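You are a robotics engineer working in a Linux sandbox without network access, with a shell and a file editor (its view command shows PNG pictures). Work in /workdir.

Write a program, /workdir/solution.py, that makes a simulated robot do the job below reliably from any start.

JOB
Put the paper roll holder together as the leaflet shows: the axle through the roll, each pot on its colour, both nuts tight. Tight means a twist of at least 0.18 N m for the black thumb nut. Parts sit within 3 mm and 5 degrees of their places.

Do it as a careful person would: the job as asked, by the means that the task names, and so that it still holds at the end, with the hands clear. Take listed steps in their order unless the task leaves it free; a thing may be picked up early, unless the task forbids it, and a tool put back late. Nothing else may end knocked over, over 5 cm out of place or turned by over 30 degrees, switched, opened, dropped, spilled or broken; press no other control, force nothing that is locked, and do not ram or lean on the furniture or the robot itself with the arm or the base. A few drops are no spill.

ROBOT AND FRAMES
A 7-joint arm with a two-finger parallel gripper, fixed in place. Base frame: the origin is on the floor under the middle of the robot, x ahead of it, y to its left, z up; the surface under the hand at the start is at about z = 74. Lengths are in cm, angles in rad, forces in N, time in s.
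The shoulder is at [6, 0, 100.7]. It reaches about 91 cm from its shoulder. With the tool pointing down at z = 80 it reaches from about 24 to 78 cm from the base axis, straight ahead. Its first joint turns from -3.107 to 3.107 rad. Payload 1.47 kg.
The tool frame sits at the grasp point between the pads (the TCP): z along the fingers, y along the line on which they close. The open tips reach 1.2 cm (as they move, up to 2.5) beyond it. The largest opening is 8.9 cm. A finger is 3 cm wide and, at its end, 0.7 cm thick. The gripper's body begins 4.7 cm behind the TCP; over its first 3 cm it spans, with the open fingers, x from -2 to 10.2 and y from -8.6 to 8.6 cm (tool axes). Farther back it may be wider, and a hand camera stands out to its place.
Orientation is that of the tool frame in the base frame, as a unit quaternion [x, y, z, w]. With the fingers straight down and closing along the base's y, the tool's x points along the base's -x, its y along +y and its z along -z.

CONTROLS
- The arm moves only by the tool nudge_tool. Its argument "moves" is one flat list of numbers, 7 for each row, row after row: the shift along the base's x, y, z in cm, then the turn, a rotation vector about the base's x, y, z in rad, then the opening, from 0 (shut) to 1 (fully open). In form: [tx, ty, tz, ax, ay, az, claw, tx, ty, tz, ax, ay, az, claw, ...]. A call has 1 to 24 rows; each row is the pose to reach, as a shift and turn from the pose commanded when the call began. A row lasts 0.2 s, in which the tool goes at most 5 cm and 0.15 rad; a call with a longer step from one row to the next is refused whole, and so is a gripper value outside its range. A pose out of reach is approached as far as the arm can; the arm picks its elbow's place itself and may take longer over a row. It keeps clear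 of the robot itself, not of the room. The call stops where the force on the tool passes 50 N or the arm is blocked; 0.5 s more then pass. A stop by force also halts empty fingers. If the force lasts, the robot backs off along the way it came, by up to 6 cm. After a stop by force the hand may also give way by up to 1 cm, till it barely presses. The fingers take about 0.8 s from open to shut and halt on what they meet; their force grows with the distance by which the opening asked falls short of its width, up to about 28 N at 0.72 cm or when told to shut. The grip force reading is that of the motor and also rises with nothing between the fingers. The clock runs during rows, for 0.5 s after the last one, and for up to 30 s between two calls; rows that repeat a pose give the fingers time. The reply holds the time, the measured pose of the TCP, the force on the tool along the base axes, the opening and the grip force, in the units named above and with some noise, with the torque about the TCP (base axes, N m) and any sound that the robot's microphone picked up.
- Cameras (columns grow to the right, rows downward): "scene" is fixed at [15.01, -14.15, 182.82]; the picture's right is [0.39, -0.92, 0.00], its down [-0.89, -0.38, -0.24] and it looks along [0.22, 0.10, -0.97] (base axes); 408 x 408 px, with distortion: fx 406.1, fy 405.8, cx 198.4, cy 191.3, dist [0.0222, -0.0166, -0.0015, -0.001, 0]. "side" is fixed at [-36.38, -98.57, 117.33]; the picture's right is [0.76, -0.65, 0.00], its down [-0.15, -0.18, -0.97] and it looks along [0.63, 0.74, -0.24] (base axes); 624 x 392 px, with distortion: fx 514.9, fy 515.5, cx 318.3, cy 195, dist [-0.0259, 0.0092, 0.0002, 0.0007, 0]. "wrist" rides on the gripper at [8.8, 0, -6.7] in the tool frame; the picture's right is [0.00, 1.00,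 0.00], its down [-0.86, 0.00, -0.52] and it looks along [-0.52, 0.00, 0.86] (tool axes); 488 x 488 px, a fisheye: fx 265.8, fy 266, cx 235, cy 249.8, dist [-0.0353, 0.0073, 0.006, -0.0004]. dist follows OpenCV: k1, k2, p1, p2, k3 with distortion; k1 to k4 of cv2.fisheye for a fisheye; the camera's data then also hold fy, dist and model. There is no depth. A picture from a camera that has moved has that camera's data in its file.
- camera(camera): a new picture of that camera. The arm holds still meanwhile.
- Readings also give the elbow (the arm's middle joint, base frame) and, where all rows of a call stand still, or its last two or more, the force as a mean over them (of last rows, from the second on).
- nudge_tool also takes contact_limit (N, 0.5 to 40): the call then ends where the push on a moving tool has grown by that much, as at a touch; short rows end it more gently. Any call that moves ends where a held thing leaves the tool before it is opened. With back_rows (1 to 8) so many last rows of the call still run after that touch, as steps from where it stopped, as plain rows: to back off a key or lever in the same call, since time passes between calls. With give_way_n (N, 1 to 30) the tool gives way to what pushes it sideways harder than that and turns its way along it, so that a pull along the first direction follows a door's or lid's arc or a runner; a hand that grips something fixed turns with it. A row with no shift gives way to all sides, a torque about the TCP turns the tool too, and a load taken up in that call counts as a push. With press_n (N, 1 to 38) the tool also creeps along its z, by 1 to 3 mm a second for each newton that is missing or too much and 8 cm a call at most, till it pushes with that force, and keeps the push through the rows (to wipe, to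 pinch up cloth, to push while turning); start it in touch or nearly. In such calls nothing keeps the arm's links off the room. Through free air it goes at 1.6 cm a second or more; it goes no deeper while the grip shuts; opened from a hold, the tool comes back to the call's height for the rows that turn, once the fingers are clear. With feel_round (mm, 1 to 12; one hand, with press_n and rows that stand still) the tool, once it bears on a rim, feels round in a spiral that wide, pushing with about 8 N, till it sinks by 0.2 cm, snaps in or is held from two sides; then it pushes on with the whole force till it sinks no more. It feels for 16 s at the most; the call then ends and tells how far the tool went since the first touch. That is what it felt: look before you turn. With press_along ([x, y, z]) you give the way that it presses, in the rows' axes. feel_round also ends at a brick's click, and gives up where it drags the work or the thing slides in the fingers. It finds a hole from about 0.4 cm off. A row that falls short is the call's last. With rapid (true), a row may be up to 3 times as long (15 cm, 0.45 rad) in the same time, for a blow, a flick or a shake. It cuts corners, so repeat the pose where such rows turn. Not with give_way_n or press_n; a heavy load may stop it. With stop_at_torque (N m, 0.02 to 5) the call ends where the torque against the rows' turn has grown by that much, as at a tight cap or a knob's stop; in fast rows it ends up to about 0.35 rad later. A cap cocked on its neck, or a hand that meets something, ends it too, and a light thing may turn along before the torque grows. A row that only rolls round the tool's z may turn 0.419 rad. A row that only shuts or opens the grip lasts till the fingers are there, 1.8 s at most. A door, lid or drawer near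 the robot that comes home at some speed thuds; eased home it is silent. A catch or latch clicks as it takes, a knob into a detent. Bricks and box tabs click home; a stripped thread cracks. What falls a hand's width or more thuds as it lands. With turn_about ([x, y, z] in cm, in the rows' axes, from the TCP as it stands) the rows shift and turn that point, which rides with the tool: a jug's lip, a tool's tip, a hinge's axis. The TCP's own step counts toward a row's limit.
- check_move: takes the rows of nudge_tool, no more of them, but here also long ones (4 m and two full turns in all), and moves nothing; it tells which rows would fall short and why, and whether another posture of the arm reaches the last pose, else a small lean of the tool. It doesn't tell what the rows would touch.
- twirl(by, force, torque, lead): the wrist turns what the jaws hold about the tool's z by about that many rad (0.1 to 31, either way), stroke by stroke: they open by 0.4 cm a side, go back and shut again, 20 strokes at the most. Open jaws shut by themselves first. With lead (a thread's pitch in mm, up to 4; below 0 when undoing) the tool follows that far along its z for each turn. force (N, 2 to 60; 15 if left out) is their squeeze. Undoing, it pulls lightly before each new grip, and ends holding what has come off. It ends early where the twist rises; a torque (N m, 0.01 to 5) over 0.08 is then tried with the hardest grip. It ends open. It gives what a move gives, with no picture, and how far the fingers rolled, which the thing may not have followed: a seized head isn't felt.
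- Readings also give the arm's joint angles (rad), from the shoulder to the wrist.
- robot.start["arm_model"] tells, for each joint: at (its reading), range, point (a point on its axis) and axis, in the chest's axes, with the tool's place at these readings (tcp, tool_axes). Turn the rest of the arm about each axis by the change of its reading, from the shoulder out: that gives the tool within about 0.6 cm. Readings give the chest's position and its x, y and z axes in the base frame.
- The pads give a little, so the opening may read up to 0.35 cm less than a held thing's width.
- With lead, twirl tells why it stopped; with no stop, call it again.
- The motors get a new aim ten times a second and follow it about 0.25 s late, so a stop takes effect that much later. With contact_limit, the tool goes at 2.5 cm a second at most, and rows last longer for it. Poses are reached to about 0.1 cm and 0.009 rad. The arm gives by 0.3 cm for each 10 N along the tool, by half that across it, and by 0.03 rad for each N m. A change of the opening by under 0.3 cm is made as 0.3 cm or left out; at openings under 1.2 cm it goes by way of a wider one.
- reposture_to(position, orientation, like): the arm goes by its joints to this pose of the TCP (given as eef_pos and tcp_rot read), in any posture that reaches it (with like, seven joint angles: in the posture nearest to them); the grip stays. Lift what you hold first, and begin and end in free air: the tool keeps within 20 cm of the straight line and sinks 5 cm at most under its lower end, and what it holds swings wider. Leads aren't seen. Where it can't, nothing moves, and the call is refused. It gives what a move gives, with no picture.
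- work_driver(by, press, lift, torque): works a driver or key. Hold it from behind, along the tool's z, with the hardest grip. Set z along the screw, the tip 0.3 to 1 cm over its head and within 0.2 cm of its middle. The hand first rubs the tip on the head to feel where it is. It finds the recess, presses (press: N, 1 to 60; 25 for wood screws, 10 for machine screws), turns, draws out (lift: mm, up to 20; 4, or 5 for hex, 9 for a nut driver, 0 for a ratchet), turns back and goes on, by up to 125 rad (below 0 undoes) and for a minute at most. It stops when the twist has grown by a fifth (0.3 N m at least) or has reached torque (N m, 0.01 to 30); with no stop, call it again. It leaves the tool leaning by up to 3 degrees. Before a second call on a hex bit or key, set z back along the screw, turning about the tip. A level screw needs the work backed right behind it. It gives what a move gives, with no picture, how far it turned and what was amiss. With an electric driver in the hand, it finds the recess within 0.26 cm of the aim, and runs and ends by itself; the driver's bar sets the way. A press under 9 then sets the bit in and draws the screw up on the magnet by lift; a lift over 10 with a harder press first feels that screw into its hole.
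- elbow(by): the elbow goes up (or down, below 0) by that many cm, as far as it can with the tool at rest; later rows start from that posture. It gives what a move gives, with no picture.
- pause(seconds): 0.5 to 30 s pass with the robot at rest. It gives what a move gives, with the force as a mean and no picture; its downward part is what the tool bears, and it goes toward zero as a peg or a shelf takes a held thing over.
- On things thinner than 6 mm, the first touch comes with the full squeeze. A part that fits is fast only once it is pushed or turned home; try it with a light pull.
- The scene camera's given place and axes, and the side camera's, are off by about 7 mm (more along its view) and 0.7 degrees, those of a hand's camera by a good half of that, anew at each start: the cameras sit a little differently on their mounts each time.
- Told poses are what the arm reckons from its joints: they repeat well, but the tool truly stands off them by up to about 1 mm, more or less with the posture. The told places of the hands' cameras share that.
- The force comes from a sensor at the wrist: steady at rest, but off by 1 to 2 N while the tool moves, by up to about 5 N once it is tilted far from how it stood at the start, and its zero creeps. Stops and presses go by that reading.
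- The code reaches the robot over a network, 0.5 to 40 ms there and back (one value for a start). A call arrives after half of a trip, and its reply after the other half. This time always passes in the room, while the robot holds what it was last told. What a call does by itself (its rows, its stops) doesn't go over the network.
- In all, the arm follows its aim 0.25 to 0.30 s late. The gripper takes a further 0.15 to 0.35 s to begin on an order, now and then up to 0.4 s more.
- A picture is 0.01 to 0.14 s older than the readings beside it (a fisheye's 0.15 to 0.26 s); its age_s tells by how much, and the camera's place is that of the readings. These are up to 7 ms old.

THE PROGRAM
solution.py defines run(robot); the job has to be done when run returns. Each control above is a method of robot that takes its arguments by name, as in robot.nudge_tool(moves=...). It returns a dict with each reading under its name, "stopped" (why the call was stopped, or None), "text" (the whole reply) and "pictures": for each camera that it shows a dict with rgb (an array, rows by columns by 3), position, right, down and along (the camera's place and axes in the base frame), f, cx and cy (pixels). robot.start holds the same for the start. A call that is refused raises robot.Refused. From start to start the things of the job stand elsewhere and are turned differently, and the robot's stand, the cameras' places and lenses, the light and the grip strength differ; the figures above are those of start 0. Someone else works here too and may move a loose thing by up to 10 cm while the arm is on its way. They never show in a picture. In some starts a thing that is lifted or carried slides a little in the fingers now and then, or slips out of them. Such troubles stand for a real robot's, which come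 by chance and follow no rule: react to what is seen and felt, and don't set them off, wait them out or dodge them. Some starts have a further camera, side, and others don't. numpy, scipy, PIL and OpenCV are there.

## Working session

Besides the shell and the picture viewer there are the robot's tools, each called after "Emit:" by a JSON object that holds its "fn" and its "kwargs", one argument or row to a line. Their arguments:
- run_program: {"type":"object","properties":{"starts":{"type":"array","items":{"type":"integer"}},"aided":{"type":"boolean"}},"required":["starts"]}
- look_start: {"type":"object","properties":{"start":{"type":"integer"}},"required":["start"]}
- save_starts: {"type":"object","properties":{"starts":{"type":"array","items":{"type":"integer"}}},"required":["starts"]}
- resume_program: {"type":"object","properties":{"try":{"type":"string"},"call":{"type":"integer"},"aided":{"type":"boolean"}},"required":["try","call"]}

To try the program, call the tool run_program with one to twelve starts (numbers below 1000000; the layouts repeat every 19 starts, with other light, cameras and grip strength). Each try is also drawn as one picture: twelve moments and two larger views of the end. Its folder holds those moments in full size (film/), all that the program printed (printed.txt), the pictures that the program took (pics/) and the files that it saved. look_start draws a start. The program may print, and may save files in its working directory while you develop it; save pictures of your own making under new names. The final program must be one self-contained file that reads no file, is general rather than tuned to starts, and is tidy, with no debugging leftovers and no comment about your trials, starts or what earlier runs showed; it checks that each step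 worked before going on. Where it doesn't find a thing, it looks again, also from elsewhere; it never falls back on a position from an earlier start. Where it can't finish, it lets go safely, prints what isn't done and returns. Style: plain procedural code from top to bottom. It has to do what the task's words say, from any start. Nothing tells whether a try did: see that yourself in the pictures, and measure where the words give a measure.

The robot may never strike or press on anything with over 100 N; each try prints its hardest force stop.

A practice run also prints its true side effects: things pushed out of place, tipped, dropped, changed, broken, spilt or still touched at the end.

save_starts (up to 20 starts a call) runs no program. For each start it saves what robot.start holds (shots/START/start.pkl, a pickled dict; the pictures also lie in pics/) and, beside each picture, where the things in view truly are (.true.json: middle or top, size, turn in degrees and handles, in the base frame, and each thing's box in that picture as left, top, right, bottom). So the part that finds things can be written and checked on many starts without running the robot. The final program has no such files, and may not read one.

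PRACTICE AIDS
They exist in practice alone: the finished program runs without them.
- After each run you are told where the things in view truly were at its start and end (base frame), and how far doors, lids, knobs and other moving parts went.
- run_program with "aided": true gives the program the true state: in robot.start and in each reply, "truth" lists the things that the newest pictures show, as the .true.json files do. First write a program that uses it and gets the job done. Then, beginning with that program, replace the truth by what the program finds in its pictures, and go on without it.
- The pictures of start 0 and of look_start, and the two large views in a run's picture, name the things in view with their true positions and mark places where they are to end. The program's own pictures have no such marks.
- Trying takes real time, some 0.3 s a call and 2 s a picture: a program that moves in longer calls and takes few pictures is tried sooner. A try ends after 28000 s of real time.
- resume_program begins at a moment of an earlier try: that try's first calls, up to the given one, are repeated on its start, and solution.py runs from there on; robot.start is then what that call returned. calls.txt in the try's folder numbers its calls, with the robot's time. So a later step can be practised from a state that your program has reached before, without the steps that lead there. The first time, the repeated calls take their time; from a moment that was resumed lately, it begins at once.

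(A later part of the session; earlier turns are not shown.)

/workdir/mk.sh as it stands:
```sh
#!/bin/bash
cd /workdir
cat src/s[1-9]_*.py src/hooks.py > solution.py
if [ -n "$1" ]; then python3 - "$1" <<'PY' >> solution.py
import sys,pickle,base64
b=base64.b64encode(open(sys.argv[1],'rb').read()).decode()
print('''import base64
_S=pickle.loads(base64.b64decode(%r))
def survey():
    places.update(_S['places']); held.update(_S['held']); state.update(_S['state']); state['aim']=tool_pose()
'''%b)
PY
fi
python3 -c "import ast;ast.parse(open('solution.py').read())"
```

View /workdir/start0/pics/000_scene.png

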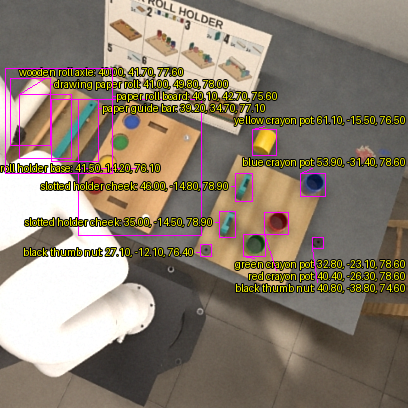

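```bash
cd /workdir; ./mk.sh; ls start0/pics; cat start0/pics/000_scene.json | head -c 1500; cat runs/020_start64/printed.txt; ls runs/020_start64 | grep -v pkl; du -sh runs; df -h /workdir | tail -1
```

```text
000_scene.json
000_scene.png
000_side.json
000_side.png
000_wrist.json
000_wrist.png
{"position": [15.01, -14.15, 182.82], "right": [0.3942, -0.919, 0.0], "down": [-0.8918, -0.3825, -0.2418], "along": [0.2222, 0.0953, -0.9703], "f": 406.1, "cx": 198.4, "cy": 191.3, "fy": 405.8, "dist": [0.0222, -0.0166, -0.0015, -0.001, 0], "model": "radial", "age_s": 0.054}The paper roll holder is put together.
calls.txt
film
film.png
log.txt
pics
printed.txt
solution.py
6.6G	runs
/dev/vda        252G  8.1G   74G  10% /
```

Emit:
{"fn": "run_program", "kwargs": {
  "starts": [96,99,101,104,108,111,113,105,107,97,112,102],
  "aided": true
}}

```text
start 96: the program ran to its end; ended at 1070 s after 655 calls; force stops 0; side effects: none; picture: runs/021_start96/film.png
truly, at the start (base frame, cm): roll holder base middle [42.2, 2.6, 76.1], turned -97.0 degrees; slotted holder cheek middle [40.2, -24.0, 78.9], turned -84.0 degrees; slotted holder cheek middle [51.2, -22.9, 78.9], turned -84.0 degrees; green crayon pot middle [42.0, -33.8, 78.6], turned -19.0 degrees; red crayon pot middle [47.2, -50.4, 76.5], turned -179.0 degrees; blue crayon pot middle [56.6, -29.5, 78.6], turned -170.0 degrees; yellow crayon pot middle [59.2, -39.6, 78.6], turned -82.0 degrees; drawing paper roll middle [50.7, 45.4, 78.0], turned 1.0 degrees; wooden roll axle middle [50.8, 37.2, 77.6], turned 1.0 degrees; paper guide bar middle [50.9, 30.2, 77.1], turned 1.0 degrees; black thumb nut middle [33.3, -26.4, 76.4], turned 116.0 degrees; black thumb nut middle [33.7, -42.2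, 76.4], turned -58.0 degrees; paper roll board middle [50.8, 38.2, 75.6], turned -89.0 degrees; paper roll holder leaflet middle [74.2, 0.7, 87.3], turned -90.0 degrees
truly, at the end (base frame, cm): roll holder base middle [42.0, 2.5, 76.1], turned -97.0 degrees; slotted holder cheek middle [40.4, -9.4, 79.1], turned 83.0 degrees; slotted holder cheek middle [43.5, 14.4, 79.1], turned -98.0 degrees; green crayon pot middle [49.1, -1.9, 78.1], turned 21.0 degrees; red crayon pot middle [50.9, 12.0, 78.1], turned -143.0 degrees; blue crayon pot middle [48.1, -8.9, 78.1], turned 170.0 degrees; yellow crayon pot middle [50.0, 5.1, 78.1], turned -11.0 degrees; drawing paper roll middle [42.0, 2.6, 81.0], turned 83.0 degrees; wooden roll axle middle [42.0, 2.6, 81.2], turned 83.0 degrees; paper guide bar middle [33.2, 3.7, 76.9], turned 83.0 degrees; black thumb nut middle [31.6, -8.9, 78.0], turned -67.0 degrees; black thumb nut middle [34.8, 16.1, 78.0], turned 168.0 degrees; paper roll holder leaflet middle [74.2, 0.7, 87.3], turned -90.0 degrees; holder parts board middle [46.0, -30.9, 74.9], turned -84.0 degrees
The paper roll holder is put together.

start 99: the program ran to its end; ended at 1089 s after 658 calls; force stops 0; side effects: none; picture: runs/021_start99/film.png
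truly, at the start (base frame, cm): roll holder base middle [25.7, 42.2, 76.1], turned 133.0 degrees; slotted holder cheek middle [42.9, 20.1, 78.9], turned -40.0 degrees; slotted holder cheek middle [50.1, 28.5, 78.9], turned -40.0 degrees; green crayon pot middle [57.6, -3.7, 76.5], turned -131.0 degrees; red crayon pot middle [60.7, 11.8, 78.6], turned 138.0 degrees; blue crayon pot middle [52.1, 36.7, 78.6], turned 143.0 degrees; yellow crayon pot middle [71.1, 26.2, 77.5], turned -7.0 degrees; drawing paper roll middle [0.1, 75.3, 78.0], turned 41.0 degrees; wooden roll axle middle [5.5, 69.2, 77.6], turned 41.0 degrees; paper guide bar middle [10.1, 63.9, 77.1], turned 41.0 degrees; black thumb nut middle [45.3, 5.9, 76.4], turned -74.0 degrees; black thumb nut middle [43.8, 15.4, 76.4], turned -139.0 degrees; paper roll holder leaflet middle [52.4, 59.6, 87.3], turned -43.0 degrees; holder parts board middle [51.9, 19.0, 74.9], turned -40.0 degrees
truly, at the end (base frame, cm): roll holder base middle [25.7, 42.2, 76.1], turned 133.0 degrees; slotted holder cheek middle [17.6, 50.9, 79.1], turned -47.0 degrees; slotted holder cheek middle [33.9, 33.4, 79.1], turned 132.0 degrees; green crayon pot middle [17.8, 39.5, 78.1], turned -9.0 degrees; red crayon pot middle [27.3, 29.4, 78.1], turned -144.0 degrees; blue crayon pot middle [13.0, 44.7, 78.1], turned -143.0 degrees; yellow crayon pot middle [22.5, 34.5, 78.1], turned 48.0 degrees; drawing paper roll middle [25.7, 42.1, 81.0], turned -47.0 degrees; wooden roll axle middle [25.6, 42.2, 81.2], turned -47.0 degrees; paper guide bar middle [32.1, 48.2, 76.9], turned 132.0 degrees; black thumb nut middle [40.7, 38.9, 78.0], turned 101.0 degrees; black thumb nut middle [23.6, 57.4, 78.0], turned 50.0 degrees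; paper roll holder leaflet middle [52.4, 59.6, 87.3], turned -43.0 degrees; holder parts board middle [51.9, 19.0, 74.9], turned -40.0 degrees
Setback: the second nut has moved
The paper roll holder is put together.

start 101: the program ran to its end; ended at 1108 s after 711 calls; force stops 0; side effects: none; picture: runs/021_start101/film.png
truly, at the start (base frame, cm): roll holder base middle [43.3, -2.6, 76.1], turned 82.0 degrees; slotted holder cheek middle [40.3, -30.1, 78.9], turned -94.0 degrees; slotted holder cheek middle [51.3, -31.0, 78.9], turned -94.0 degrees; green crayon pot middle [31.9, -30.1, 78.6], turned 134.0 degrees; red crayon pot middle [30.5, -43.0, 78.6], turned 165.0 degrees; blue crayon pot middle [66.4, -36.2, 76.5], turned -86.0 degrees; yellow crayon pot middle [65.6, -55.0, 76.5], turned -126.0 degrees; drawing paper roll middle [47.9, 39.0, 78.0], turned -4.0 degrees; wooden roll axle middle [47.3, 30.8, 77.6], turned -4.0 degrees; paper guide bar middle [46.8, 23.9, 77.1], turned -4.0 degrees; black thumb nut middle [50.4, -36.4, 76.4], turned -21.0 degrees; black thumb nut middle [31.1, -48.9, 76.4], turned 75.0 degrees; holder parts board middle [44.7, -38.0, 74.9], turned -94.0 degrees; paper roll holder leaflet middle [75.0, -1.2, 87.3], turned -88.0 degrees
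truly, at the end (base frame, cm): roll holder base middle [43.2, -2.7, 76.1], turned 81.0 degrees; slotted holder cheek middle [45.1, 9.2, 79.1], turned -99.0 degrees; slotted holder cheek middle [41.4, -14.5, 79.1], turned 81.0 degrees; green crayon pot middle [36.3, 2.0, 78.1], turned -143.0 degrees; red crayon pot middle [34.2, -11.9, 78.1], turned 173.0 degrees; blue crayon pot middle [37.3, 8.8, 78.1], turned -50.0 degrees; yellow crayon pot middle [35.2, -5.0, 78.1], turned -91.0 degrees; drawing paper roll middle [43.3, -2.6, 81.0], turned 81.0 degrees; wooden roll axle middle [43.3, -2.6, 81.2], turned 81.0 degrees; paper guide bar middle [51.9, -3.9, 76.9], turned 82.0 degrees; black thumb nut middle [50.1, -16.4, 78.0], turned 127.0 degrees; black thumb nut middle [53.8, 8.5, 78.0], turned -64.0 degrees; paper roll holder leaflet middle [75.0, -1.2, 87.3], turned -88.0 degrees; paper roll board middle [47.4, 31.8, 75.6], turned -94.0 degrees
The paper roll holder is put together.

start 104: the program ran to its end; ended at 968 s after 580 calls; force stops 0; side effects: none; picture: runs/021_start104/film.png
truly, at the start (base frame, cm): roll holder base middle [41.4, 13.5, 76.1], turned -90.0 degrees; slotted holder cheek middle [35.5, -10.7, 78.9], turned -91.0 degrees; slotted holder cheek middle [46.5, -10.9, 78.9], turned -91.0 degrees; green crayon pot middle [25.9, -11.5, 78.6], turned -49.0 degrees; red crayon pot middle [38.4, -22.8, 78.6], turned 137.0 degrees; blue crayon pot middle [49.4, -17.5, 78.6], turned 4.0 degrees; yellow crayon pot middle [51.8, -26.0, 78.6], turned 150.0 degrees; drawing paper roll middle [41.3, 53.2, 78.0], turned -5.0 degrees; wooden roll axle middle [40.6, 45.1, 77.6], turned -5.0 degrees; paper guide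 bar middle [39.9, 38.1, 77.1], turned -5.0 degrees; black thumb nut middle [32.3, -17.4, 76.4], turned -91.0 degrees; black thumb nut middle [34.1, -6.0, 76.4], turned -101.0 degrees; holder parts board middle [40.3, -18.3, 74.9], turned -91.0 degrees; large roof tier middle [48.1, -25.1, 56.7], turned 90.0 degrees
truly, at the end (base frame, cm): roll holder base middle [41.2, 13.3, 76.1], turned -90.0 degrees; slotted holder cheek middle [41.3, 25.3, 79.1], turned -90.0 degrees; slotted holder cheek middle [41.1, 1.3, 79.1], turned 90.0 degrees; green crayon pot middle [48.8, 9.8, 78.1], turned -11.0 degrees; red crayon pot middle [48.9, 23.8, 78.1], turned -148.0 degrees; blue crayon pot middle [48.8, 2.8, 78.1], turned 80.0 degrees; yellow crayon pot middle [48.9, 16.8, 78.1], turned -142.0 degrees; drawing paper roll middle [41.2, 13.3, 81.0], turned 89.0 degrees; wooden roll axle middle [41.2, 13.4, 81.2], turned 89.0 degrees; paper guide bar middle [32.4, 13.3, 76.9], turned 90.0 degrees; black thumb nut middle [32.5, 25.9, 78.0], turned 118.0 degrees; black thumb nut middle [32.3, 0.7, 78.0], turned 51.0 degrees; paper roll holder leaflet middle [69.7, 12.0, 87.3], turned -87.0 degrees; holder parts board middle [40.3, -18.3, 74.9], turned -91.0 degrees; small tree crown middle [43.7, -11.7, 56.6], turned 90.0 degrees; model lawn middle [55.5, 12.5, 54.8], turned 90.0 degrees
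The paper roll holder is put together.

start 108: the program ran to its end; ended at 1072 s after 657 calls; force stops 0; side effects: none; picture: runs/021_start108/film.png
truly, at the start (base frame, cm): roll holder base middle [42.2, 2.0, 76.1], turned -97.0 degrees; slotted holder cheek middle [41.6, -21.9, 78.9], turned -90.0 degrees; slotted holder cheek middle [52.6, -21.9, 78.9], turned -90.0 degrees; green crayon pot middle [49.6, -34.2, 78.6], turned 10.0 degrees; red crayon pot middle [33.7, -41.4, 78.6], turned 77.0 degrees; blue crayon pot middle [69.4, -29.4, 76.5], turned -88.0 degrees; yellow crayon pot middle [60.1, -40.2, 78.6], turned 20.0 degrees; drawing paper roll middle [48.3, 42.1, 78.0], turned -3.0 degrees; wooden roll axle middle [47.9, 33.9, 77.6], turned -3.0 degrees; paper guide bar middle [47.6, 26.9, 77.1], turned -3.0 degrees; black thumb nut middle [31.9, -26.2, 76.4], turned 139.0 degrees; black thumb nut middle [31.7, -20.5, 76.4], turned 101.0 degrees; paper roll holder leaflet middle [75.0, 2.5, 87.3], turned -90.0 degrees; paper roll board middle [48.0, 34.9, 75.6], turned -93.0 degrees
truly, at the end (base frame, cm): roll holder base middle [42.1, 2.0, 76.1], turned -97.0 degrees; slotted holder cheek middle [43.4, 14.0, 79.1], turned -97.0 degrees; slotted holder cheek middle [40.6, -9.8, 79.1], turned 83.0 degrees; green crayon pot middle [49.2, -2.4, 78.1], turned 80.0 degrees; red crayon pot middle [50.9, 11.6, 78.1], turned 177.0 degrees; blue crayon pot middle [48.4, -9.3, 78.1], turned -46.0 degrees; yellow crayon pot middle [50.1, 4.6, 78.1], turned 72.0 degrees; drawing paper roll middle [42.1, 2.0, 81.0], turned 83.0 degrees; wooden roll axle middle [42.1, 2.1, 81.2], turned 83.0 degrees; paper guide bar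 middle [33.3, 3.1, 76.9], turned 83.0 degrees; black thumb nut middle [31.9, -9.5, 78.0], turned -58.0 degrees; black thumb nut middle [34.8, 15.6, 78.0], turned -57.0 degrees; paper roll holder leaflet middle [75.0, 2.5, 87.3], turned -90.0 degrees; holder parts board middle [46.7, -29.4, 74.9], turned -90.0 degrees; paper roll board middle [48.0, 34.9, 75.6], turned -93.0 degrees
The paper roll holder is put together.

start 111: the program ran to its end; ended at 1086 s after 698 calls; force stops 0; side effects: none; picture: runs/021_start111/film.png
truly, at the start (base frame, cm): roll holder base middle [44.5, 13.0, 76.1], turned 85.0 degrees; slotted holder cheek middle [41.8, -14.7, 78.9], turned -85.0 degrees; slotted holder cheek middle [52.8, -13.8, 78.9], turned -85.0 degrees; green crayon pot middle [45.0, -22.0, 78.6], turned -85.0 degrees; red crayon pot middle [47.4, -32.7, 78.6], turned -59.0 degrees; blue crayon pot middle [68.6, -16.3, 76.5], turned -68.0 degrees; yellow crayon pot middle [66.2, -31.1, 77.5], turned 21.0 degrees; drawing paper roll middle [47.6, 56.5, 78.0], turned -9.0 degrees; wooden roll axle middle [46.3, 48.4, 77.6], turned -9.0 degrees; paper guide bar middle [45.2, 41.5, 77.1], turned -9.0 degrees; black thumb nut middle [53.5, -20.3, 76.4], turned 134.0 degrees; black thumb nut middle [37.9, -27.9, 76.4], turned -69.0 degrees; holder parts board middle [47.5, -21.8, 74.9], turned -85.0 degrees
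truly, at the end (base frame, cm): roll holder base middle [44.4, 12.7, 76.1], turned 85.0 degrees; slotted holder cheek middle [45.6, 24.7, 79.1], turned -95.0 degrees; slotted holder cheek middle [43.3, 0.7, 79.1], turned 84.0 degrees; green crayon pot middle [37.3, 17.0, 78.1], turned -16.0 degrees; red crayon pot middle [35.9, 3.0, 78.1], turned 22.0 degrees; blue crayon pot middle [37.9, 23.9, 78.1], turned -41.0 degrees; yellow crayon pot middle [36.6, 10.0, 78.1], turned -5.0 degrees; drawing paper roll middle [44.5, 12.7, 81.0], turned -95.0 degrees; wooden roll axle middle [44.5, 12.8, 81.2], turned -95.0 degrees; paper guide bar middle [53.3, 11.9, 76.9], turned 84.0 degrees; black thumb nut middle [54.4, 24.4, 78.0], turned -44.0 degrees; black thumb nut middle [52.0, -0.7, 78.0], turned 143.0 degrees; paper roll holder leaflet middle [75.0, 12.5, 87.3], turned -90.0 degrees; paper roll board middle [46.5, 49.4, 75.6], turned -99.0 degrees; holder parts board middle [47.5, -21.8, 74.9], turned -85.0 degrees
Setback: the second nut slipped out of the fingers
The paper roll holder is put together.

start 113: the program ran to its end; ended at 1284 s after 803 calls; force stops 0; side effects: none; picture: runs/021_start113/film.png
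truly, at the start (base frame, cm): roll holder base middle [30.2, 40.8, 76.1], turned 45.0 degrees; slotted holder cheek middle [43.9, 19.2, 78.9], turned -37.0 degrees; slotted holder cheek middle [50.5, 28.0, 78.9], turned -37.0 degrees; green crayon pot middle [52.1, 19.5, 78.6], turned -65.0 degrees; red crayon pot middle [65.9, 4.1, 76.5], turned 55.0 degrees; blue crayon pot middle [54.6, 36.0, 78.6], turned 152.0 degrees; yellow crayon pot middle [74.3, 15.9, 76.5], turned -131.0 degrees; drawing paper roll middle [5.4, 67.0, 78.0], turned 41.0 degrees; wooden roll axle middle [10.7, 60.8, 77.6], turned 41.0 degrees; paper guide bar middle [15.3, 55.5, 77.1], turned 41.0 degrees; black thumb nut middle [40.4, 11.1, 76.4], turned 48.0 degrees; black thumb nut middle [45.4, 9.3, 76.4], turned 135.0 degrees; holder parts board middle [52.9, 18.7, 74.9], turned -37.0 degrees
truly, at the end (base frame, cm): roll holder base middle [30.3, 40.4, 76.1], turned 46.0 degrees; slotted holder cheek middle [38.7, 48.9, 79.1], turned -134.0 degrees; slotted holder cheek middle [21.8, 31.8, 79.1], turned 46.0 degrees; green crayon pot middle [27.3, 48.2, 78.1], turned -24.0 degrees; red crayon pot middle [17.5, 38.2, 78.1], turned 69.0 degrees; blue crayon pot middle [32.2, 53.2, 78.1], turned -159.0 degrees; yellow crayon pot middle [22.4, 43.1, 78.1], turned 99.0 degrees; drawing paper roll middle [30.3, 40.4, 81.0], turned 46.0 degrees; wooden roll axle middle [30.3, 40.4, 81.2], turned 46.0 degrees; paper guide bar middle [36.5, 34.1, 76.9], turned 46.0 degrees; black thumb nut middle [45.4, 43.2, 78.0], turned -156.0 degrees; black thumb nut middle [27.7, 25.2, 78.0], turned -38.0 degrees; holder parts board middle [52.9, 18.7, 74.9], turned -37.0 degrees; paper roll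 holder leaflet middle [52.8, 60.3, 87.3], turned -45.0 degrees; paper roll board middle [10.1, 61.6, 75.6], turned -49.0 degrees
Setback: the axle slipped out of the fingers
The paper roll holder is put together.

start 105: the program ran to its end; ended at 1014 s after 646 calls; force stops 0; side effects: none; picture: runs/021_start105/film.png
truly, at the start (base frame, cm): roll holder base middle [29.7, 42.1, 76.1], turned 46.0 degrees; slotted holder cheek middle [41.4, 22.1, 78.9], turned -44.0 degrees; slotted holder cheek middle [49.0, 30.1, 78.9], turned -44.0 degrees; green crayon pot middle [35.8, 16.2, 78.6], turned 16.0 degrees; red crayon pot middle [53.4, 24.9, 78.6], turned 133.0 degrees; blue crayon pot middle [56.8, 33.8, 78.6], turned 103.0 degrees; yellow crayon pot middle [69.6, 22.8, 78.6], turned 15.0 degrees; drawing paper roll middle [-2.7, 77.1, 78.0], turned 36.0 degrees; wooden roll axle middle [2.1, 70.4, 77.6], turned 36.0 degrees; paper guide bar middle [6.2, 64.8, 77.1], turned 36.0 degrees; black thumb nut middle [40.4, 27.1, 76.4], turned -135.0 degrees; black thumb nut middle [50.1, 16.4, 76.4], turned 102.0 degrees; paper roll board middle [1.5, 71.2, 75.6], turned -54.0 degrees
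truly, at the end (base frame, cm): roll holder base middle [29.7, 42.0, 76.1], turned 45.0 degrees; slotted holder cheek middle [21.3, 33.4, 79.1], turned 45.0 degrees; slotted holder cheek middle [38.1, 50.5, 79.1], turned -135.0 degrees; green crayon pot middle [26.8, 49.9, 78.1], turned 43.0 degrees; red crayon pot middle [16.9, 39.9, 78.1], turned -150.0 degrees; blue crayon pot middle [31.7, 54.8, 78.1], turned 132.0 degrees; yellow crayon pot middle [21.8, 44.8, 78.1], turned 55.0 degrees; drawing paper roll middle [29.7, 42.0, 81.0], turned 45.0 degrees; wooden roll axle middle [29.8, 42.0, 81.2], turned 45.0 degrees; paper guide bar middle [36.0, 35.8, 76.9], turned 45.0 degrees; black thumb nut middle [44.8, 44.8, 78.0], turned 15.0 degrees; black thumb nut middle [27.1, 26.8, 78.0], turned -80.0 degrees; paper roll board middle [1.5, 71.2, 75.6], turned -54.0 degrees; holder parts board middle [50.3, 20.5, 74.9], turned -44.0 degrees; paper roll holder leaflet middle [47.7, 65.4, 87.3], turned -45.0 degrees
The paper roll holder is put together.

start 107: the program ran to its end; ended at 1328 s after 880 calls; force stops 0; side effects: none; picture: runs/021_start107/film.png
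truly, at the start (base frame, cm): roll holder base middle [31.7, 49.8, 76.1], turned -46.0 degrees; slotted holder cheek middle [45.0, 24.0, 78.9], turned -46.0 degrees; slotted holder cheek middle [52.9, 31.7, 78.9], turned -46.0 degrees; green crayon pot middle [55.0, 21.9, 78.6], turned -30.0 degrees; red crayon pot middle [60.0, 12.0, 78.6], turned -8.0 degrees; blue crayon pot middle [71.7, 29.4, 77.5], turned 151.0 degrees; yellow crayon pot middle [68.2, 38.7, 76.5], turned 130.0 degrees; drawing paper roll middle [2.3, 76.2, 78.0], turned 52.0 degrees; wooden roll axle middle [8.7, 71.2, 77.6], turned 52.0 degrees; paper guide bar middle [14.2, 66.8, 77.1], turned 52.0 degrees; black thumb nut middle [63.4, 17.9, 76.4], turned 139.0 degrees; black thumb nut middle [42.0, 30.4, 75.4], turned -132.0 degrees; holder parts board middle [53.9, 22.1, 74.9], turned -46.0 degrees; paper roll holder leaflet middle [50.0, 70.5, 87.3], turned -44.0 degrees
truly, at the end (base frame, cm): roll holder base middle [31.6, 49.6, 76.1], turned -46.0 degrees; slotted holder cheek middle [39.9, 41.0, 79.1], turned 134.0 degrees; slotted holder cheek middle [23.2, 58.2, 79.1], turned -46.0 degrees; green crayon pot middle [39.5, 52.4, 78.1], turned 43.0 degrees; red crayon pot middle [29.6, 62.5, 78.1], turned 65.0 degrees; blue crayon pot middle [44.4, 47.4, 78.1], turned -177.0 degrees; yellow crayon pot middle [34.6, 57.4, 78.1], turned -131.0 degrees; drawing paper roll middle [31.6, 49.7, 81.0], turned -46.0 degrees; wooden roll axle middle [31.6, 49.7, 81.2], turned -46.0 degrees; paper guide bar middle [25.2, 43.5, 76.9], turned 134.0 degrees; black thumb nut middle [16.5, 52.5, 78.0], turned -31.0 degrees; black thumb nut middle [34.1, 34.5, 78.0], turned 89.0 degrees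; paper roll holder leaflet middle [50.0, 70.5, 87.3], turned -44.0 degrees; holder parts board middle [53.9, 22.1, 74.9], turned -46.0 degrees
Setback: the second nut is upside down
Setback: the fingers missed the first nut
The paper roll holder is put together.

start 97: the program ran to its end; ended at 1179 s after 732 calls; force stops 0; side effects: none; picture: runs/021_start97/film.png
truly, at the start (base frame, cm): roll holder base middle [32.2, 45.5, 76.1], turned 53.0 degrees; slotted holder cheek middle [47.4, 22.5, 78.9], turned -46.0 degrees; slotted holder cheek middle [55.3, 30.2, 78.9], turned -46.0 degrees; green crayon pot middle [45.3, 36.9, 76.5], turned 45.0 degrees; red crayon pot middle [58.8, 11.7, 78.6], turned 62.0 degrees; blue crayon pot middle [64.2, 30.3, 78.6], turned 169.0 degrees; yellow crayon pot middle [68.3, 22.1, 78.6], turned -34.0 degrees; drawing paper roll middle [8.0, 74.3, 78.0], turned 46.0 degrees; wooden roll axle middle [13.9, 68.6, 77.6], turned 46.0 degrees; paper guide bar middle [19.0, 63.8, 77.1], turned 46.0 degrees; black thumb nut middle [47.9, 15.4, 76.4], turned -73.0 degrees; black thumb nut middle [53.4, 2.4, 76.4], turned -78.0 degrees; holder parts board middle [56.2, 20.6, 74.9], turned -46.0 degrees; paper roll holder leaflet middle [55.2, 65.1, 87.3], turned -46.0 degrees; paper roll board middle [13.2, 69.3, 75.6], turned -44.0 degrees
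truly, at the end (base frame, cm): roll holder base middle [32.2, 45.4, 76.1], turned 53.0 degrees; slotted holder cheek middle [39.5, 54.9, 79.1], turned -127.0 degrees; slotted holder cheek middle [25.0, 35.8, 79.1], turned 53.0 degrees; green crayon pot middle [28.3, 52.7, 78.1], turned 8.0 degrees; red crayon pot middle [19.9, 41.7, 78.1], turned 120.0 degrees; blue crayon pot middle [32.5, 58.4, 78.1], turned -155.0 degrees; yellow crayon pot middle [24.1, 47.2, 78.1], turned 13.0 degrees; drawing paper roll middle [32.2, 45.4, 81.0], turned -127.0 degrees; wooden roll axle middle [32.3, 45.5, 81.2], turned -127.0 degrees; paper guide bar middle [39.2, 40.1, 76.9], turned 53.0 degrees; black thumb nut middle [31.6, 30.0, 78.0], turned 87.0 degrees; black thumb nut middle [46.9, 50.1, 78.0], turned 109.0 degrees; paper roll board middle [13.2, 69.3, 75.6], turned -44.0 degrees; paper roll holder leaflet middle [55.2, 65.1, 87.3], turned -46.0 degrees
Setback: the red pot has moved
Setback: the second cheek slipped out of the fingers
The paper roll holder is put together.

start 112: the program ran to its end; ended at 1189 s after 782 calls; force stops 0; side effects: none; picture: runs/021_start112/film.png
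truly, at the start (base frame, cm): roll holder base middle [37.8, 47.3, 76.1], turned -46.0 degrees; slotted holder cheek middle [49.0, 21.4, 78.9], turned -41.0 degrees; slotted holder cheek middle [56.3, 29.7, 78.9], turned -41.0 degrees; green crayon pot middle [55.6, 19.8, 78.6], turned 177.0 degrees; red crayon pot middle [68.0, 1.8, 76.5], turned 50.0 degrees; blue crayon pot middle [61.0, 36.2, 78.6], turned 16.0 degrees; yellow crayon pot middle [69.7, 29.7, 78.6], turned 73.0 degrees; drawing paper roll middle [6.4, 72.1, 78.0], turned 51.0 degrees; wooden roll axle middle [12.7, 66.9, 77.6], turned 51.0 degrees; paper guide bar middle [18.1, 62.5, 77.1], turned 51.0 degrees; black thumb nut middle [47.1, 14.1, 76.4], turned 59.0 degrees; black thumb nut middle [56.9, -1.0, 75.4], turned -13.0 degrees; holder parts board middle [57.9, 20.2, 74.9], turned -41.0 degrees
truly, at the end (base frame, cm): roll holder base middle [37.6, 47.0, 76.1], turned -47.0 degrees; slotted holder cheek middle [45.8, 38.2, 79.1], turned 133.0 degrees; slotted holder cheek middle [29.5, 55.8, 79.1], turned -47.0 degrees; green crayon pot middle [45.5, 49.6, 78.1], turned -114.0 degrees; red crayon pot middle [36.0, 59.9, 78.1], turned 34.0 degrees; blue crayon pot middle [50.3, 44.6, 78.1], turned 60.0 degrees; yellow crayon pot middle [40.8, 54.7, 78.1], turned 139.0 degrees; drawing paper roll middle [37.6, 47.0, 81.0], turned 133.0 degrees; wooden roll axle middle [37.6, 47.0, 81.2], turned 133.0 degrees; paper guide bar middle [31.1, 41.0, 76.9], turned 133.0 degrees; black thumb nut middle [39.8, 31.8, 78.0], turned -136.0 degrees; black thumb nut middle [22.6, 50.2, 78.0], turned 125.0 degrees; paper roll holder leaflet middle [54.8, 65.4, 87.3], turned -45.0 degrees;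 holder parts board middle [57.9, 20.2, 74.9], turned -41.0 degrees
Setback: the red pot slipped out of the fingers
The paper roll holder is put together.

start 102: the program ran to its end; ended at 1809 s after 1121 calls; force stops 0; side effects: none; picture: runs/021_start102/film.png
truly, at the start (base frame, cm): roll holder base middle [46.4, 13.8, 76.1], turned -86.0 degrees; slotted holder cheek middle [39.2, -15.6, 78.9], turned -90.0 degrees; slotted holder cheek middle [50.2, -15.6, 78.9], turned -90.0 degrees; green crayon pot middle [31.1, -24.2, 78.6], turned -5.0 degrees; red crayon pot middle [47.5, -43.1, 76.5], turned 5.0 degrees; blue crayon pot middle [66.8, -33.7, 76.5], turned 92.0 degrees; yellow crayon pot middle [66.3, -17.4, 76.5], turned -84.0 degrees; drawing paper roll middle [48.0, 54.4, 78.0], turned -3.0 degrees; wooden roll axle middle [47.6, 46.2, 77.6], turned -3.0 degrees; paper guide bar middle [47.2, 39.3, 77.1], turned -3.0 degrees; black thumb nut middle [38.5, -35.1, 76.4], turned -112.0 degrees; black thumb nut middle [49.7, -27.6, 76.4], turned -91.0 degrees; holder parts board middle [44.1, -23.1, 74.9], turned -90.0 degrees; paper roll holder leaflet middle [72.0, 8.1, 87.3], turned -94.0 degrees
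truly, at the end (base frame, cm): roll holder base middle [46.3, 13.8, 76.1], turned -86.0 degrees; slotted holder cheek middle [45.6, 25.7, 79.1], turned -87.0 degrees; slotted holder cheek middle [47.1, 1.8, 79.1], turned 94.0 degrees; green crayon pot middle [54.2, 10.8, 78.1], turned 94.0 degrees; red crayon pot middle [-67.8, 159.5, 2.5], turned 131.0 degrees; blue crayon pot middle [54.6, 3.8, 78.1], turned 62.0 degrees; yellow crayon pot middle [53.7, 17.7, 78.1], turned -102.0 degrees; drawing paper roll middle [46.4, 13.8, 81.0], turned 94.0 degrees; wooden roll axle middle [46.4, 13.9, 81.2], turned 94.0 degrees; paper guide bar middle [37.6, 13.3, 76.9], turned 94.0 degrees; black thumb nut middle [36.8, 25.8, 78.0], turned 116.0 degrees; black thumb nut middle [38.3, 0.7, 78.0], turned 79.0 degrees
Setback: the red pot slipped out of the fingers
Setback: the red pot is not to be seen
Setback: the red pot is not to be seen
Setback: the red pot is not to be seen
ABORT step ['red pot', 'yellow pot', 'green pot', 'blue pot']
Setback: the red pot is not to be seen
Setback: the red pot is not to be seen
Setback: the red pot is not to be seen
ABORT step ['red pot', 'yellow pot', 'green pot', 'blue pot']
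ABORT
```

```bash
cd /workdir; awk '/STEP red pot/{c++} c>=1' runs/021_start102/log.txt | cut -c1-220 | head -90; for d in runs/0{18,20,21}_*; do grep -B3 'slipped out' $d/log.txt | cut -c1-160 | sed "s|^|$d |"; done | head -120
```

```text
[247 t395 c119] ==== STEP red pot
   . 248 reposture_to  t403 [ 51.78 -16.96  88.08] F[0.1 0.6 0.4] M[-0.09  0.02 -0.02] w5.95 j0.17 
   . 249 reposture_to  t407 [ 40.69 -36.39  88.09] F[0.2 0.4 0.2] M[-0.04  0.03  0.  ] w5.95 j2.85 
   . 250 nudge_tool  t408 [ 46.12 -42.2   86.72] F[-0.4  0.5  0.3] M[-0.08 -0.05 -0.01] w5.95 j2.85 
   . 252 view v044
   . 253 nudge_tool  t410 [ 46.12 -42.18  88.02] F[0.1 0.5 0.1] M[-0.07  0.03 -0.01] w5.95 j2.85 
   . 254 reposture_to  t413 [ 47.49 -44.79  88.1 ] F[0.  0.5 0.3] M[-0.06  0.02  0.  ] w5.95 j0.74 
   . 255 nudge_tool  t414 [ 47.53 -44.8   86.79] F[0.1 0.5 0.2] M[-0.07  0.03  0.01] w5.95 j0.74 
   . 257 view v045
   . 258 nudge_tool  t420 [ 47.5  -44.76  88.06] F[0.  0.7 0.2] M[-0.1  -0.01  0.  ] w5.95 j0.74 
   . 259 reposture_to  t424 [ 47.4  -37.06  88.43] F[ 0.   0.4 -0.2] M[-0.06  0.01 -0.01] w5.95 j-1.96 
   . 260 nudge_tool  t425 [ 47.42 -37.03  84.48] F[0.2 0.4 0.1] M[-0.06  0.03 -0.01] w5.95 j-1.93 
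   . 262 view v046
   . 263 nudge_tool  t427 [ 47.34 -37.01  88.41] F[-0.1  0.5 -0.6] M[-0.07  0.    0.  ] w5.95 j-1.97 
   . 264 reposture_to  t429 [ 48.15 -43.84  88.89] F[0.1 0.6 0.1] M[-0.09  0.02  0.  ] w5.95 j-1.11 
   . 265 reposture_to  t430 [ 48.29 -47.55  88.57] F[0.2 0.5 0.4] M[-0.07  0.03  0.  ] w5.95 j-0.25 
   . 266 reposture_to  t432 [ 47.71 -48.87  88.41] F[-0.1  0.4  0.7] M[-0.08 -0.01 -0.01] w5.95 j0.62 
   . 267 nudge_tool  t433 [ 47.77 -48.88  84.46] F[0.  0.3 0.6] M[-0.06  0.    0.  ] w5.95 j0.60 
   . 269 view v047
[269 t434 c124] measure red pot True 0.78 [ 47.55 -43.    76.58] yaw-84.7 tilt90.0 ERR[0.05 0.1  0.08] y5.0 t90
[269 t434 c124] rearrange red pot
[269 t434 c129] pick red pot 5.0 [-0.8 -0.   0.3] [ 47.63 -43.8   76.89] hd-85 lean0
   . 270 nudge_tool  t440 [ 47.76 -48.88  84.46] F[-0.1  0.2  0.7] M[-0.05 -0.01  0.  ] w5.95 j0.60 
   . 271 nudge_tool  t441 [ 47.73 -48.87  88.45] F[-0.1  0.4  0.8] M[-0.08 -0.01 -0.01] w5.95 j0.62 
   . 272 reposture_to  t443 [ 48.28 -47.49  88.39] F[-0.2  0.4  0.5] M[-0.06 -0.02  0.  ] w5.95 j0.64 
   . 273 reposture_to  t444 [ 47.58 -43.76  88.12] F[0.  0.7 0.2] M[-0.1   0.   -0.01] w5.95 j0.65 
   . 274 nudge_tool  t445 [ 47.65 -43.76  82.94] F[0.  0.7 0.8] M[-0.1   0.   -0.01] w5.95 j0.66 
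   . 276 view v048
   . 277 nudge_tool  t447 [ 47.69 -43.82  80.94] F[-0.1  0.4  0.7] M[-0.07 -0.02  0.  ] w5.95 j0.66 
   . 278 nudge_tool {'contact_limit': 6} t449 [ 47.68 -43.81  76.91] F[-0.2  0.7  0.5] M[-0.11 -0.03  0.  ] w5.95 j0.66 
   . 279 nudge_tool  t451 [ 47.63 -43.77  76.91] F[-0.1  0.5  0.4] M[-0.07 -0.01 -0.01] w4.96 j0.66 
   . 280 nudge_tool  t453 [ 47.66 -43.79  78.96] F[-0.2  0.6 -0.2] M[-0.08 -0.02 -0.01] w4.96 j0.65 
   . 281 nudge_tool  t454 [ 47.65 -43.79  80.94] F[-0.1  0.5 -0.2] M[-0.06 -0.01 -0.01] w4.96 j0.65 
   . 283 view v049
[283 t454 c130]  regauge red pot [-0.77  0.03  0.35] ERR[-0.06  0.07  0.06] y7.0 t90
   . 284 nudge_tool  t457 [ 47.63 -43.85  87.85] F[0.  0.6 0.2] M[-0.09  0.02 -0.01] w4.96 j0.65 
   . 285 reposture_to  t459 [ 55.02 -22.03  89.24] F[-0.1  0.4 -0.1] M[-0.06 -0.02 -0.01] w4.96 j0.19 
   . 286 reposture_to  t461 [52.08 -1.41 89.28] F[0.1 0.3 0. ] M[-0.04  0.01  0.  ] w4.96 j-0.28 
[286 t464 c131] PRINT Setback: the red pot slipped out of the fingers
[286 t464 c131] free_hand
   . 287 nudge_tool  t466 [41.54 13.55 87.88] F[-0.1  0.3  0.2] M[-0.04 -0.01  0.  ] w6.00 j-0.75 
   . 288 reposture_to  t468 [46.74 17.55 93.29] F[0.2 0.4 0.1] M[-0.05  0.02 -0.01] w6.00 j-0.68 
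   . 289 reposture_to  t469 [50.91 21.51 98.39] F[-0.1  0.3  0.3] M[-0.05 -0.01  0.  ] w6.00 j-0.60 
   . 291 view v050
   . 292 reposture_to  t473 [50.79  6.18 98.36] F[-0.2  0.3  0.1] M[-0.04 -0.02  0.  ] w6.00 j1.19 
   . 294 view v051
[294 t474 c132]  recheck red pot False [41.12 12.77 78.79] yaw-116.2 tilt90.0 ERR[ 108.92 -146.73   76.29] y131.0 t90
[294 t474 c132] measure base True 0.97 [46.41 13.89 76.29] yaw-86.4 tilt0.1 ERR[0.01 0.09 0.19] y-86.0 t0
[294 t474 c132] ==== STEP green pot
   . 295 reposture_to  t476 [ 45.02 -12.99  93.58] F[-0.2  0.2  0.1] M[-0.04 -0.02 -0.01] w6.00 j0.73 
   . 296 reposture_to  t477 [ 31.85 -25.61  88.82] F[-0.2  0.4  0.2] M[-0.07 -0.02  0.  ] w6.00 j0.27 
   . 298 view v052
   . 299 reposture_to  t481 [ 31.93 -22.65  88.84] F[0.  0.3 0.4] M[-0.05 -0.01  0.  ] w6.00 j-1.76 
   . 301 view v053
[301 t482 c137] measure green pot True 0.76 [ 31.1  -24.11  78.62] yaw-170.1 tilt0.0 ERR[0.   0.09 0.02] y-5.0 t0
[301 t482 c137] pick green pot 5.0 [ 0.  -0.   1.1] [ 31.1  -24.11  79.72] hd-50 lean0
   . 302 nudge_tool  t488 [ 31.94 -22.66  88.84] F[0.  0.2 0.5] M[-0.03  0.    0.  ] w6.00 j-1.76 
   . 303 reposture_to  t491 [ 31.09 -24.11  88.1 ] F[-0.1  0.3  0.3] M[-0.05 -0.01 -0.01] w6.00 j0.10 
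   . 304 nudge_tool  t492 [ 31.09 -24.11  85.72] F[0.1 0.  0. ] M[0.01 0.   0.  ] w6.00 j0.11 
   . 306 view v054
   . 307 nudge_tool  t494 [ 31.07 -24.07  83.67] F[-0.2  0.2  0.1] M[-0.03 -0.02  0.  ] w6.00 j0.11 
   . 308 nudge_tool {'contact_limit': 6} t496 [ 31.08 -24.12  79.69] F[-0.1  0.4  0.4] M[-0.05 -0.01  0.01] w6.00 j0.11 
   . 309 nudge_tool  t498 [ 31.07 -24.12  79.7 ] F[-0.2  0.4  0.7] M[-0.06 -0.03  0.01] w4.96 j0.11 
   . 310 nudge_tool  t499 [ 31.03 -24.08  81.75] F[-0.1  0.2  0.1] M[-0.02 -0.01 -0.01] w4.96 j0.11 
   . 311 nudge_tool  t500 [ 31.05 -24.06  83.72] F[0.1 0.7 0.1] M[-0.1  0.   0. ] w4.96 j0.11 
   . 313 view v055
[313 t501 c137]  regauge green pot [0.03 0.01 0.97] ERR[-0.05  0.01  0.12] y-5.0 t0
   . 314 nudge_tool  t502 [ 31.08 -24.03  88.81] F[-0.1  0.2 -0.1] M[-0.02 -0.02  0.  ] w4.96 j0.11 
   . 315 reposture_to  t504 [ 46.69 -11.3   89.56] F[0.  0.5 0.1] M[-0.09  0.01 -0.02] w4.96 j-0.26 
   . 316 reposture_to  t506 [54.22 10.7  88.84] F[ 0.1  0.3 -0.1] M[-0.04  0.02  0.  ] w4.96 j-0.62 
   . 317 nudge_tool  t508 [54.19 10.83 82.6 ] F[-0.1  0.3  0. ] M[-0.04 -0.02  0.  ] w4.96 j-0.62 
   . 319 view v056
[319 t509 c138]  regauge green pot [ 0.03 -0.03  1.  ] ERR[-0.01 -0.04  0.1 ] y94.0 t0
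[319 t509 c138]  recheck base True [46.36 13.81 76.29] yaw-86.4 tilt0.1 ERR[-0.04  0.01  0.19] y-86.0 t0
   . 320 nudge_tool  t510 [54.25 10.7  82.57] F[-0.1  0.3  0.1] M[-0.05 -0.02 -0.01] w4.96 j-0.61 
[320 t510 c138] brought green pot [54.17 10.77 79.09] hd49 lean1
   . 321 nudge_tool {'contact_limit': 5} t512 [54.19 10.74 80.64] F[-0.3  0.3  0.1] M[-0.03 -0.04 -0.01] w4.96 j-0.61 
   . 322 nudge_tool {'contact_limit': 5} t514 [54.24 10.74 79.2 ] F[-0.4  0.4  0.9] M[-0.04 -0.03 -0.01] w4.96 j-0.61 stopped in row 9: the force on the tool changed by as much as was asked; the commanded pose now lies o
[322 t514 c138] lower short 0.11
[322 t514 c138] sink True
[322 t514 c138] release
   . 323 nudge_tool  t515 [54.24 10.74 79.2 ] F[-0.1  0.4  0.5] M[-0.06 -0.01  0.  ] w5.95 j-0.61 
   . 324 nudge_tool  t517 [54.21 10.8  85.21] F[-0.2  0.5  0.4] M[-0.07 -0.01 -0.01] w5.95 j-0.61 
[324 t517 c138] ==== STEP green pot
   . 325 nudge_tool  t518 [54.18 10.79 88.06] F[-0.3  0.5  0.3] M[-0.06 -0.03 -0.01] w5.95 j-0.61 
   . 326 reposture_to  t519 [55.19 12.22 88.43] F[-0.1  0.5  0.3] M[-0.07 -0.02  0.  ] w5.95 j-0.80 
   . 328 view v057
   . 329 reposture_to  t523 [55.    9.26 88.4 ] F[-0.1  0.3  0.4] M[-0.03  0.    0.01] w5.95 j1.22 
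   . 331 view v058
[331 t524 c139]  recheck base True [46.4  13.86 76.29] yaw-86.4 tilt0.1 ERR[-0.    0.06  0.19] y-86.0 t0
runs/018_start35 [243 t413 c171]  regauge green pot [-0.05 -0.01  1.02] ERR[-0.03  0.08  0.03] y-85.0 t0
runs/018_start35    . 244 nudge_tool  t415 [ 44.9  -21.95  88.76] F[-0.1  0.2  0.3] M[-0.03 -0.02  0.  ] w4.97 j-0.07 
runs/018_start35    . 245 reposture_to  t417 [46.23 -0.3  89.11] F[-0.2  0.1  0. ] M[-0.01 -0.04  0.01] w4.97 j-0.13 
runs/018_start35 [245 t420 c171] PRINT Setback: the green pot slipped out of the fingers
runs/018_start49    . 445 nudge_tool {'contact_limit': 6} t850 [ 7.29 61.02 79.01] F[0.2 0.1 0. ] M[-0.02  0.06 -0.01] w2.61 j1.52 
runs/018_start49    . 446 nudge_tool  t852 [ 7.29 61.02 79.02] F[0.  0.3 0.4] M[-0.04  0.03 -0.03] w1.55 j1.52 
runs/018_start49    . 447 nudge_tool  t853 [ 7.31 61.01 80.95] F[-0.4  0.  -0.2] M[-0.02  0.   -0.04] w1.55 j1.48 
runs/018_start49 [447 t856 c361] PRINT Setback: the axle slipped out of the fingers
runs/020_start88    . 367 view v068
runs/020_start88 [367 t641 c255]   slid? 0.47 0.89
runs/020_start88 [367 t641 c255]  regauge axle [ 1.63 -0.06  4.4 ] ERR[0.14 0.29 2.31] y52.0 t0
runs/020_start88 [367 t645 c255] PRINT Setback: the axle slipped out of the fingers
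runs/020_start88 --
runs/020_start88    . 495 view v097
runs/020_start88 [495 t836 c286]  regauge second nut [0.6  0.06 1.89] ERR[-0.1   0.05 -0.01] y-132.0 t90
runs/020_start88    . 496 nudge_tool  t837 [41.83 30.51 82.32] F[-0.2  0.  -0.6] M[ 0.   -0.01 -0.01] w2.76 j1.11 
runs/020_start88 [496 t841 c286] PRINT Setback: the second nut slipped out of the fingers
runs/021_start102    . 284 nudge_tool  t457 [ 47.63 -43.85  87.85] F[0.  0.6 0.2] M[-0.09  0.02 -0.01] w4.96 j0.65 
runs/021_start102    . 285 reposture_to  t459 [ 55.02 -22.03  89.24] F[-0.1  0.4 -0.1] M[-0.06 -0.02 -0.01] w4.96 j0.19 
runs/021_start102    . 286 reposture_to  t461 [52.08 -1.41 89.28] F[0.1 0.3 0. ] M[-0.04  0.01  0.  ] w4.96 j-0.28 
runs/021_start102 [286 t464 c131] PRINT Setback: the red pot slipped out of the fingers
runs/021_start111    . 513 view v092
runs/021_start111 [513 t772 c145]  regauge second nut [-0.01 -0.02  2.03] ERR[-0.04 -0.03 -0.02] y-69.0 t0
runs/021_start111 [513 t772 c145] free_turn (np.float64(-2.7), np.float64(2.7))
runs/021_start111 [513 t775 c145] PRINT Setback: the second nut slipped out of the fingers
runs/021_start112    . 127 nudge_tool  t212 [36.76 46.19 83.75] F[ 0.5  0.5 -0.5] M[-0.06  0.09  0.  ] w4.99 j0.17 
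runs/021_start112    . 129 view v024
runs/021_start112 [129 t213 c90]  regauge red pot [-0.71  0.05  1.61] ERR[ 0.05 -0.02  0.08] y134.0 t90
runs/021_start112 [129 t217 c91] PRINT Setback: the red pot slipped out of the fingers
runs/021_start113    . 421 nudge_tool {'contact_limit': 6} t701 [ 8.15 58.58 78.96] F[ 0.4  0.5 -0.1] M[-0.05  0.06  0.  ] w2.59 j1.71 
runs/021_start113    . 422 nudge_tool  t703 [ 8.1  58.61 78.97] F[0.  0.3 0.2] M[-0.02  0.02  0.  ] w1.57 j1.71 
runs/021_start113    . 423 nudge_tool  t704 [ 8.07 58.59 81.01] F[ 0.3  0.2 -0.5] M[0.   0.04 0.01] w1.57 j1.66 
runs/021_start113 [423 t707 c184] PRINT Setback: the axle slipped out of the fingers
runs/021_start97    . 309 view v062
runs/021_start97 [309 t528 c170]  regauge second cheek [-0.08  0.03  0.92] ERR[-0.14 -0.07  0.05] y-46.0 t0
runs/021_start97    . 310 nudge_tool  t529 [47.29 22.46 86.21] F[ 0.1 -0.6 -0.5] M[ 0.08  0.   -0.01] w1.58 j-0.28 
runs/021_start97 [310 t531 c170] PRINT Setback: the second cheek slipped out of the fingers
```

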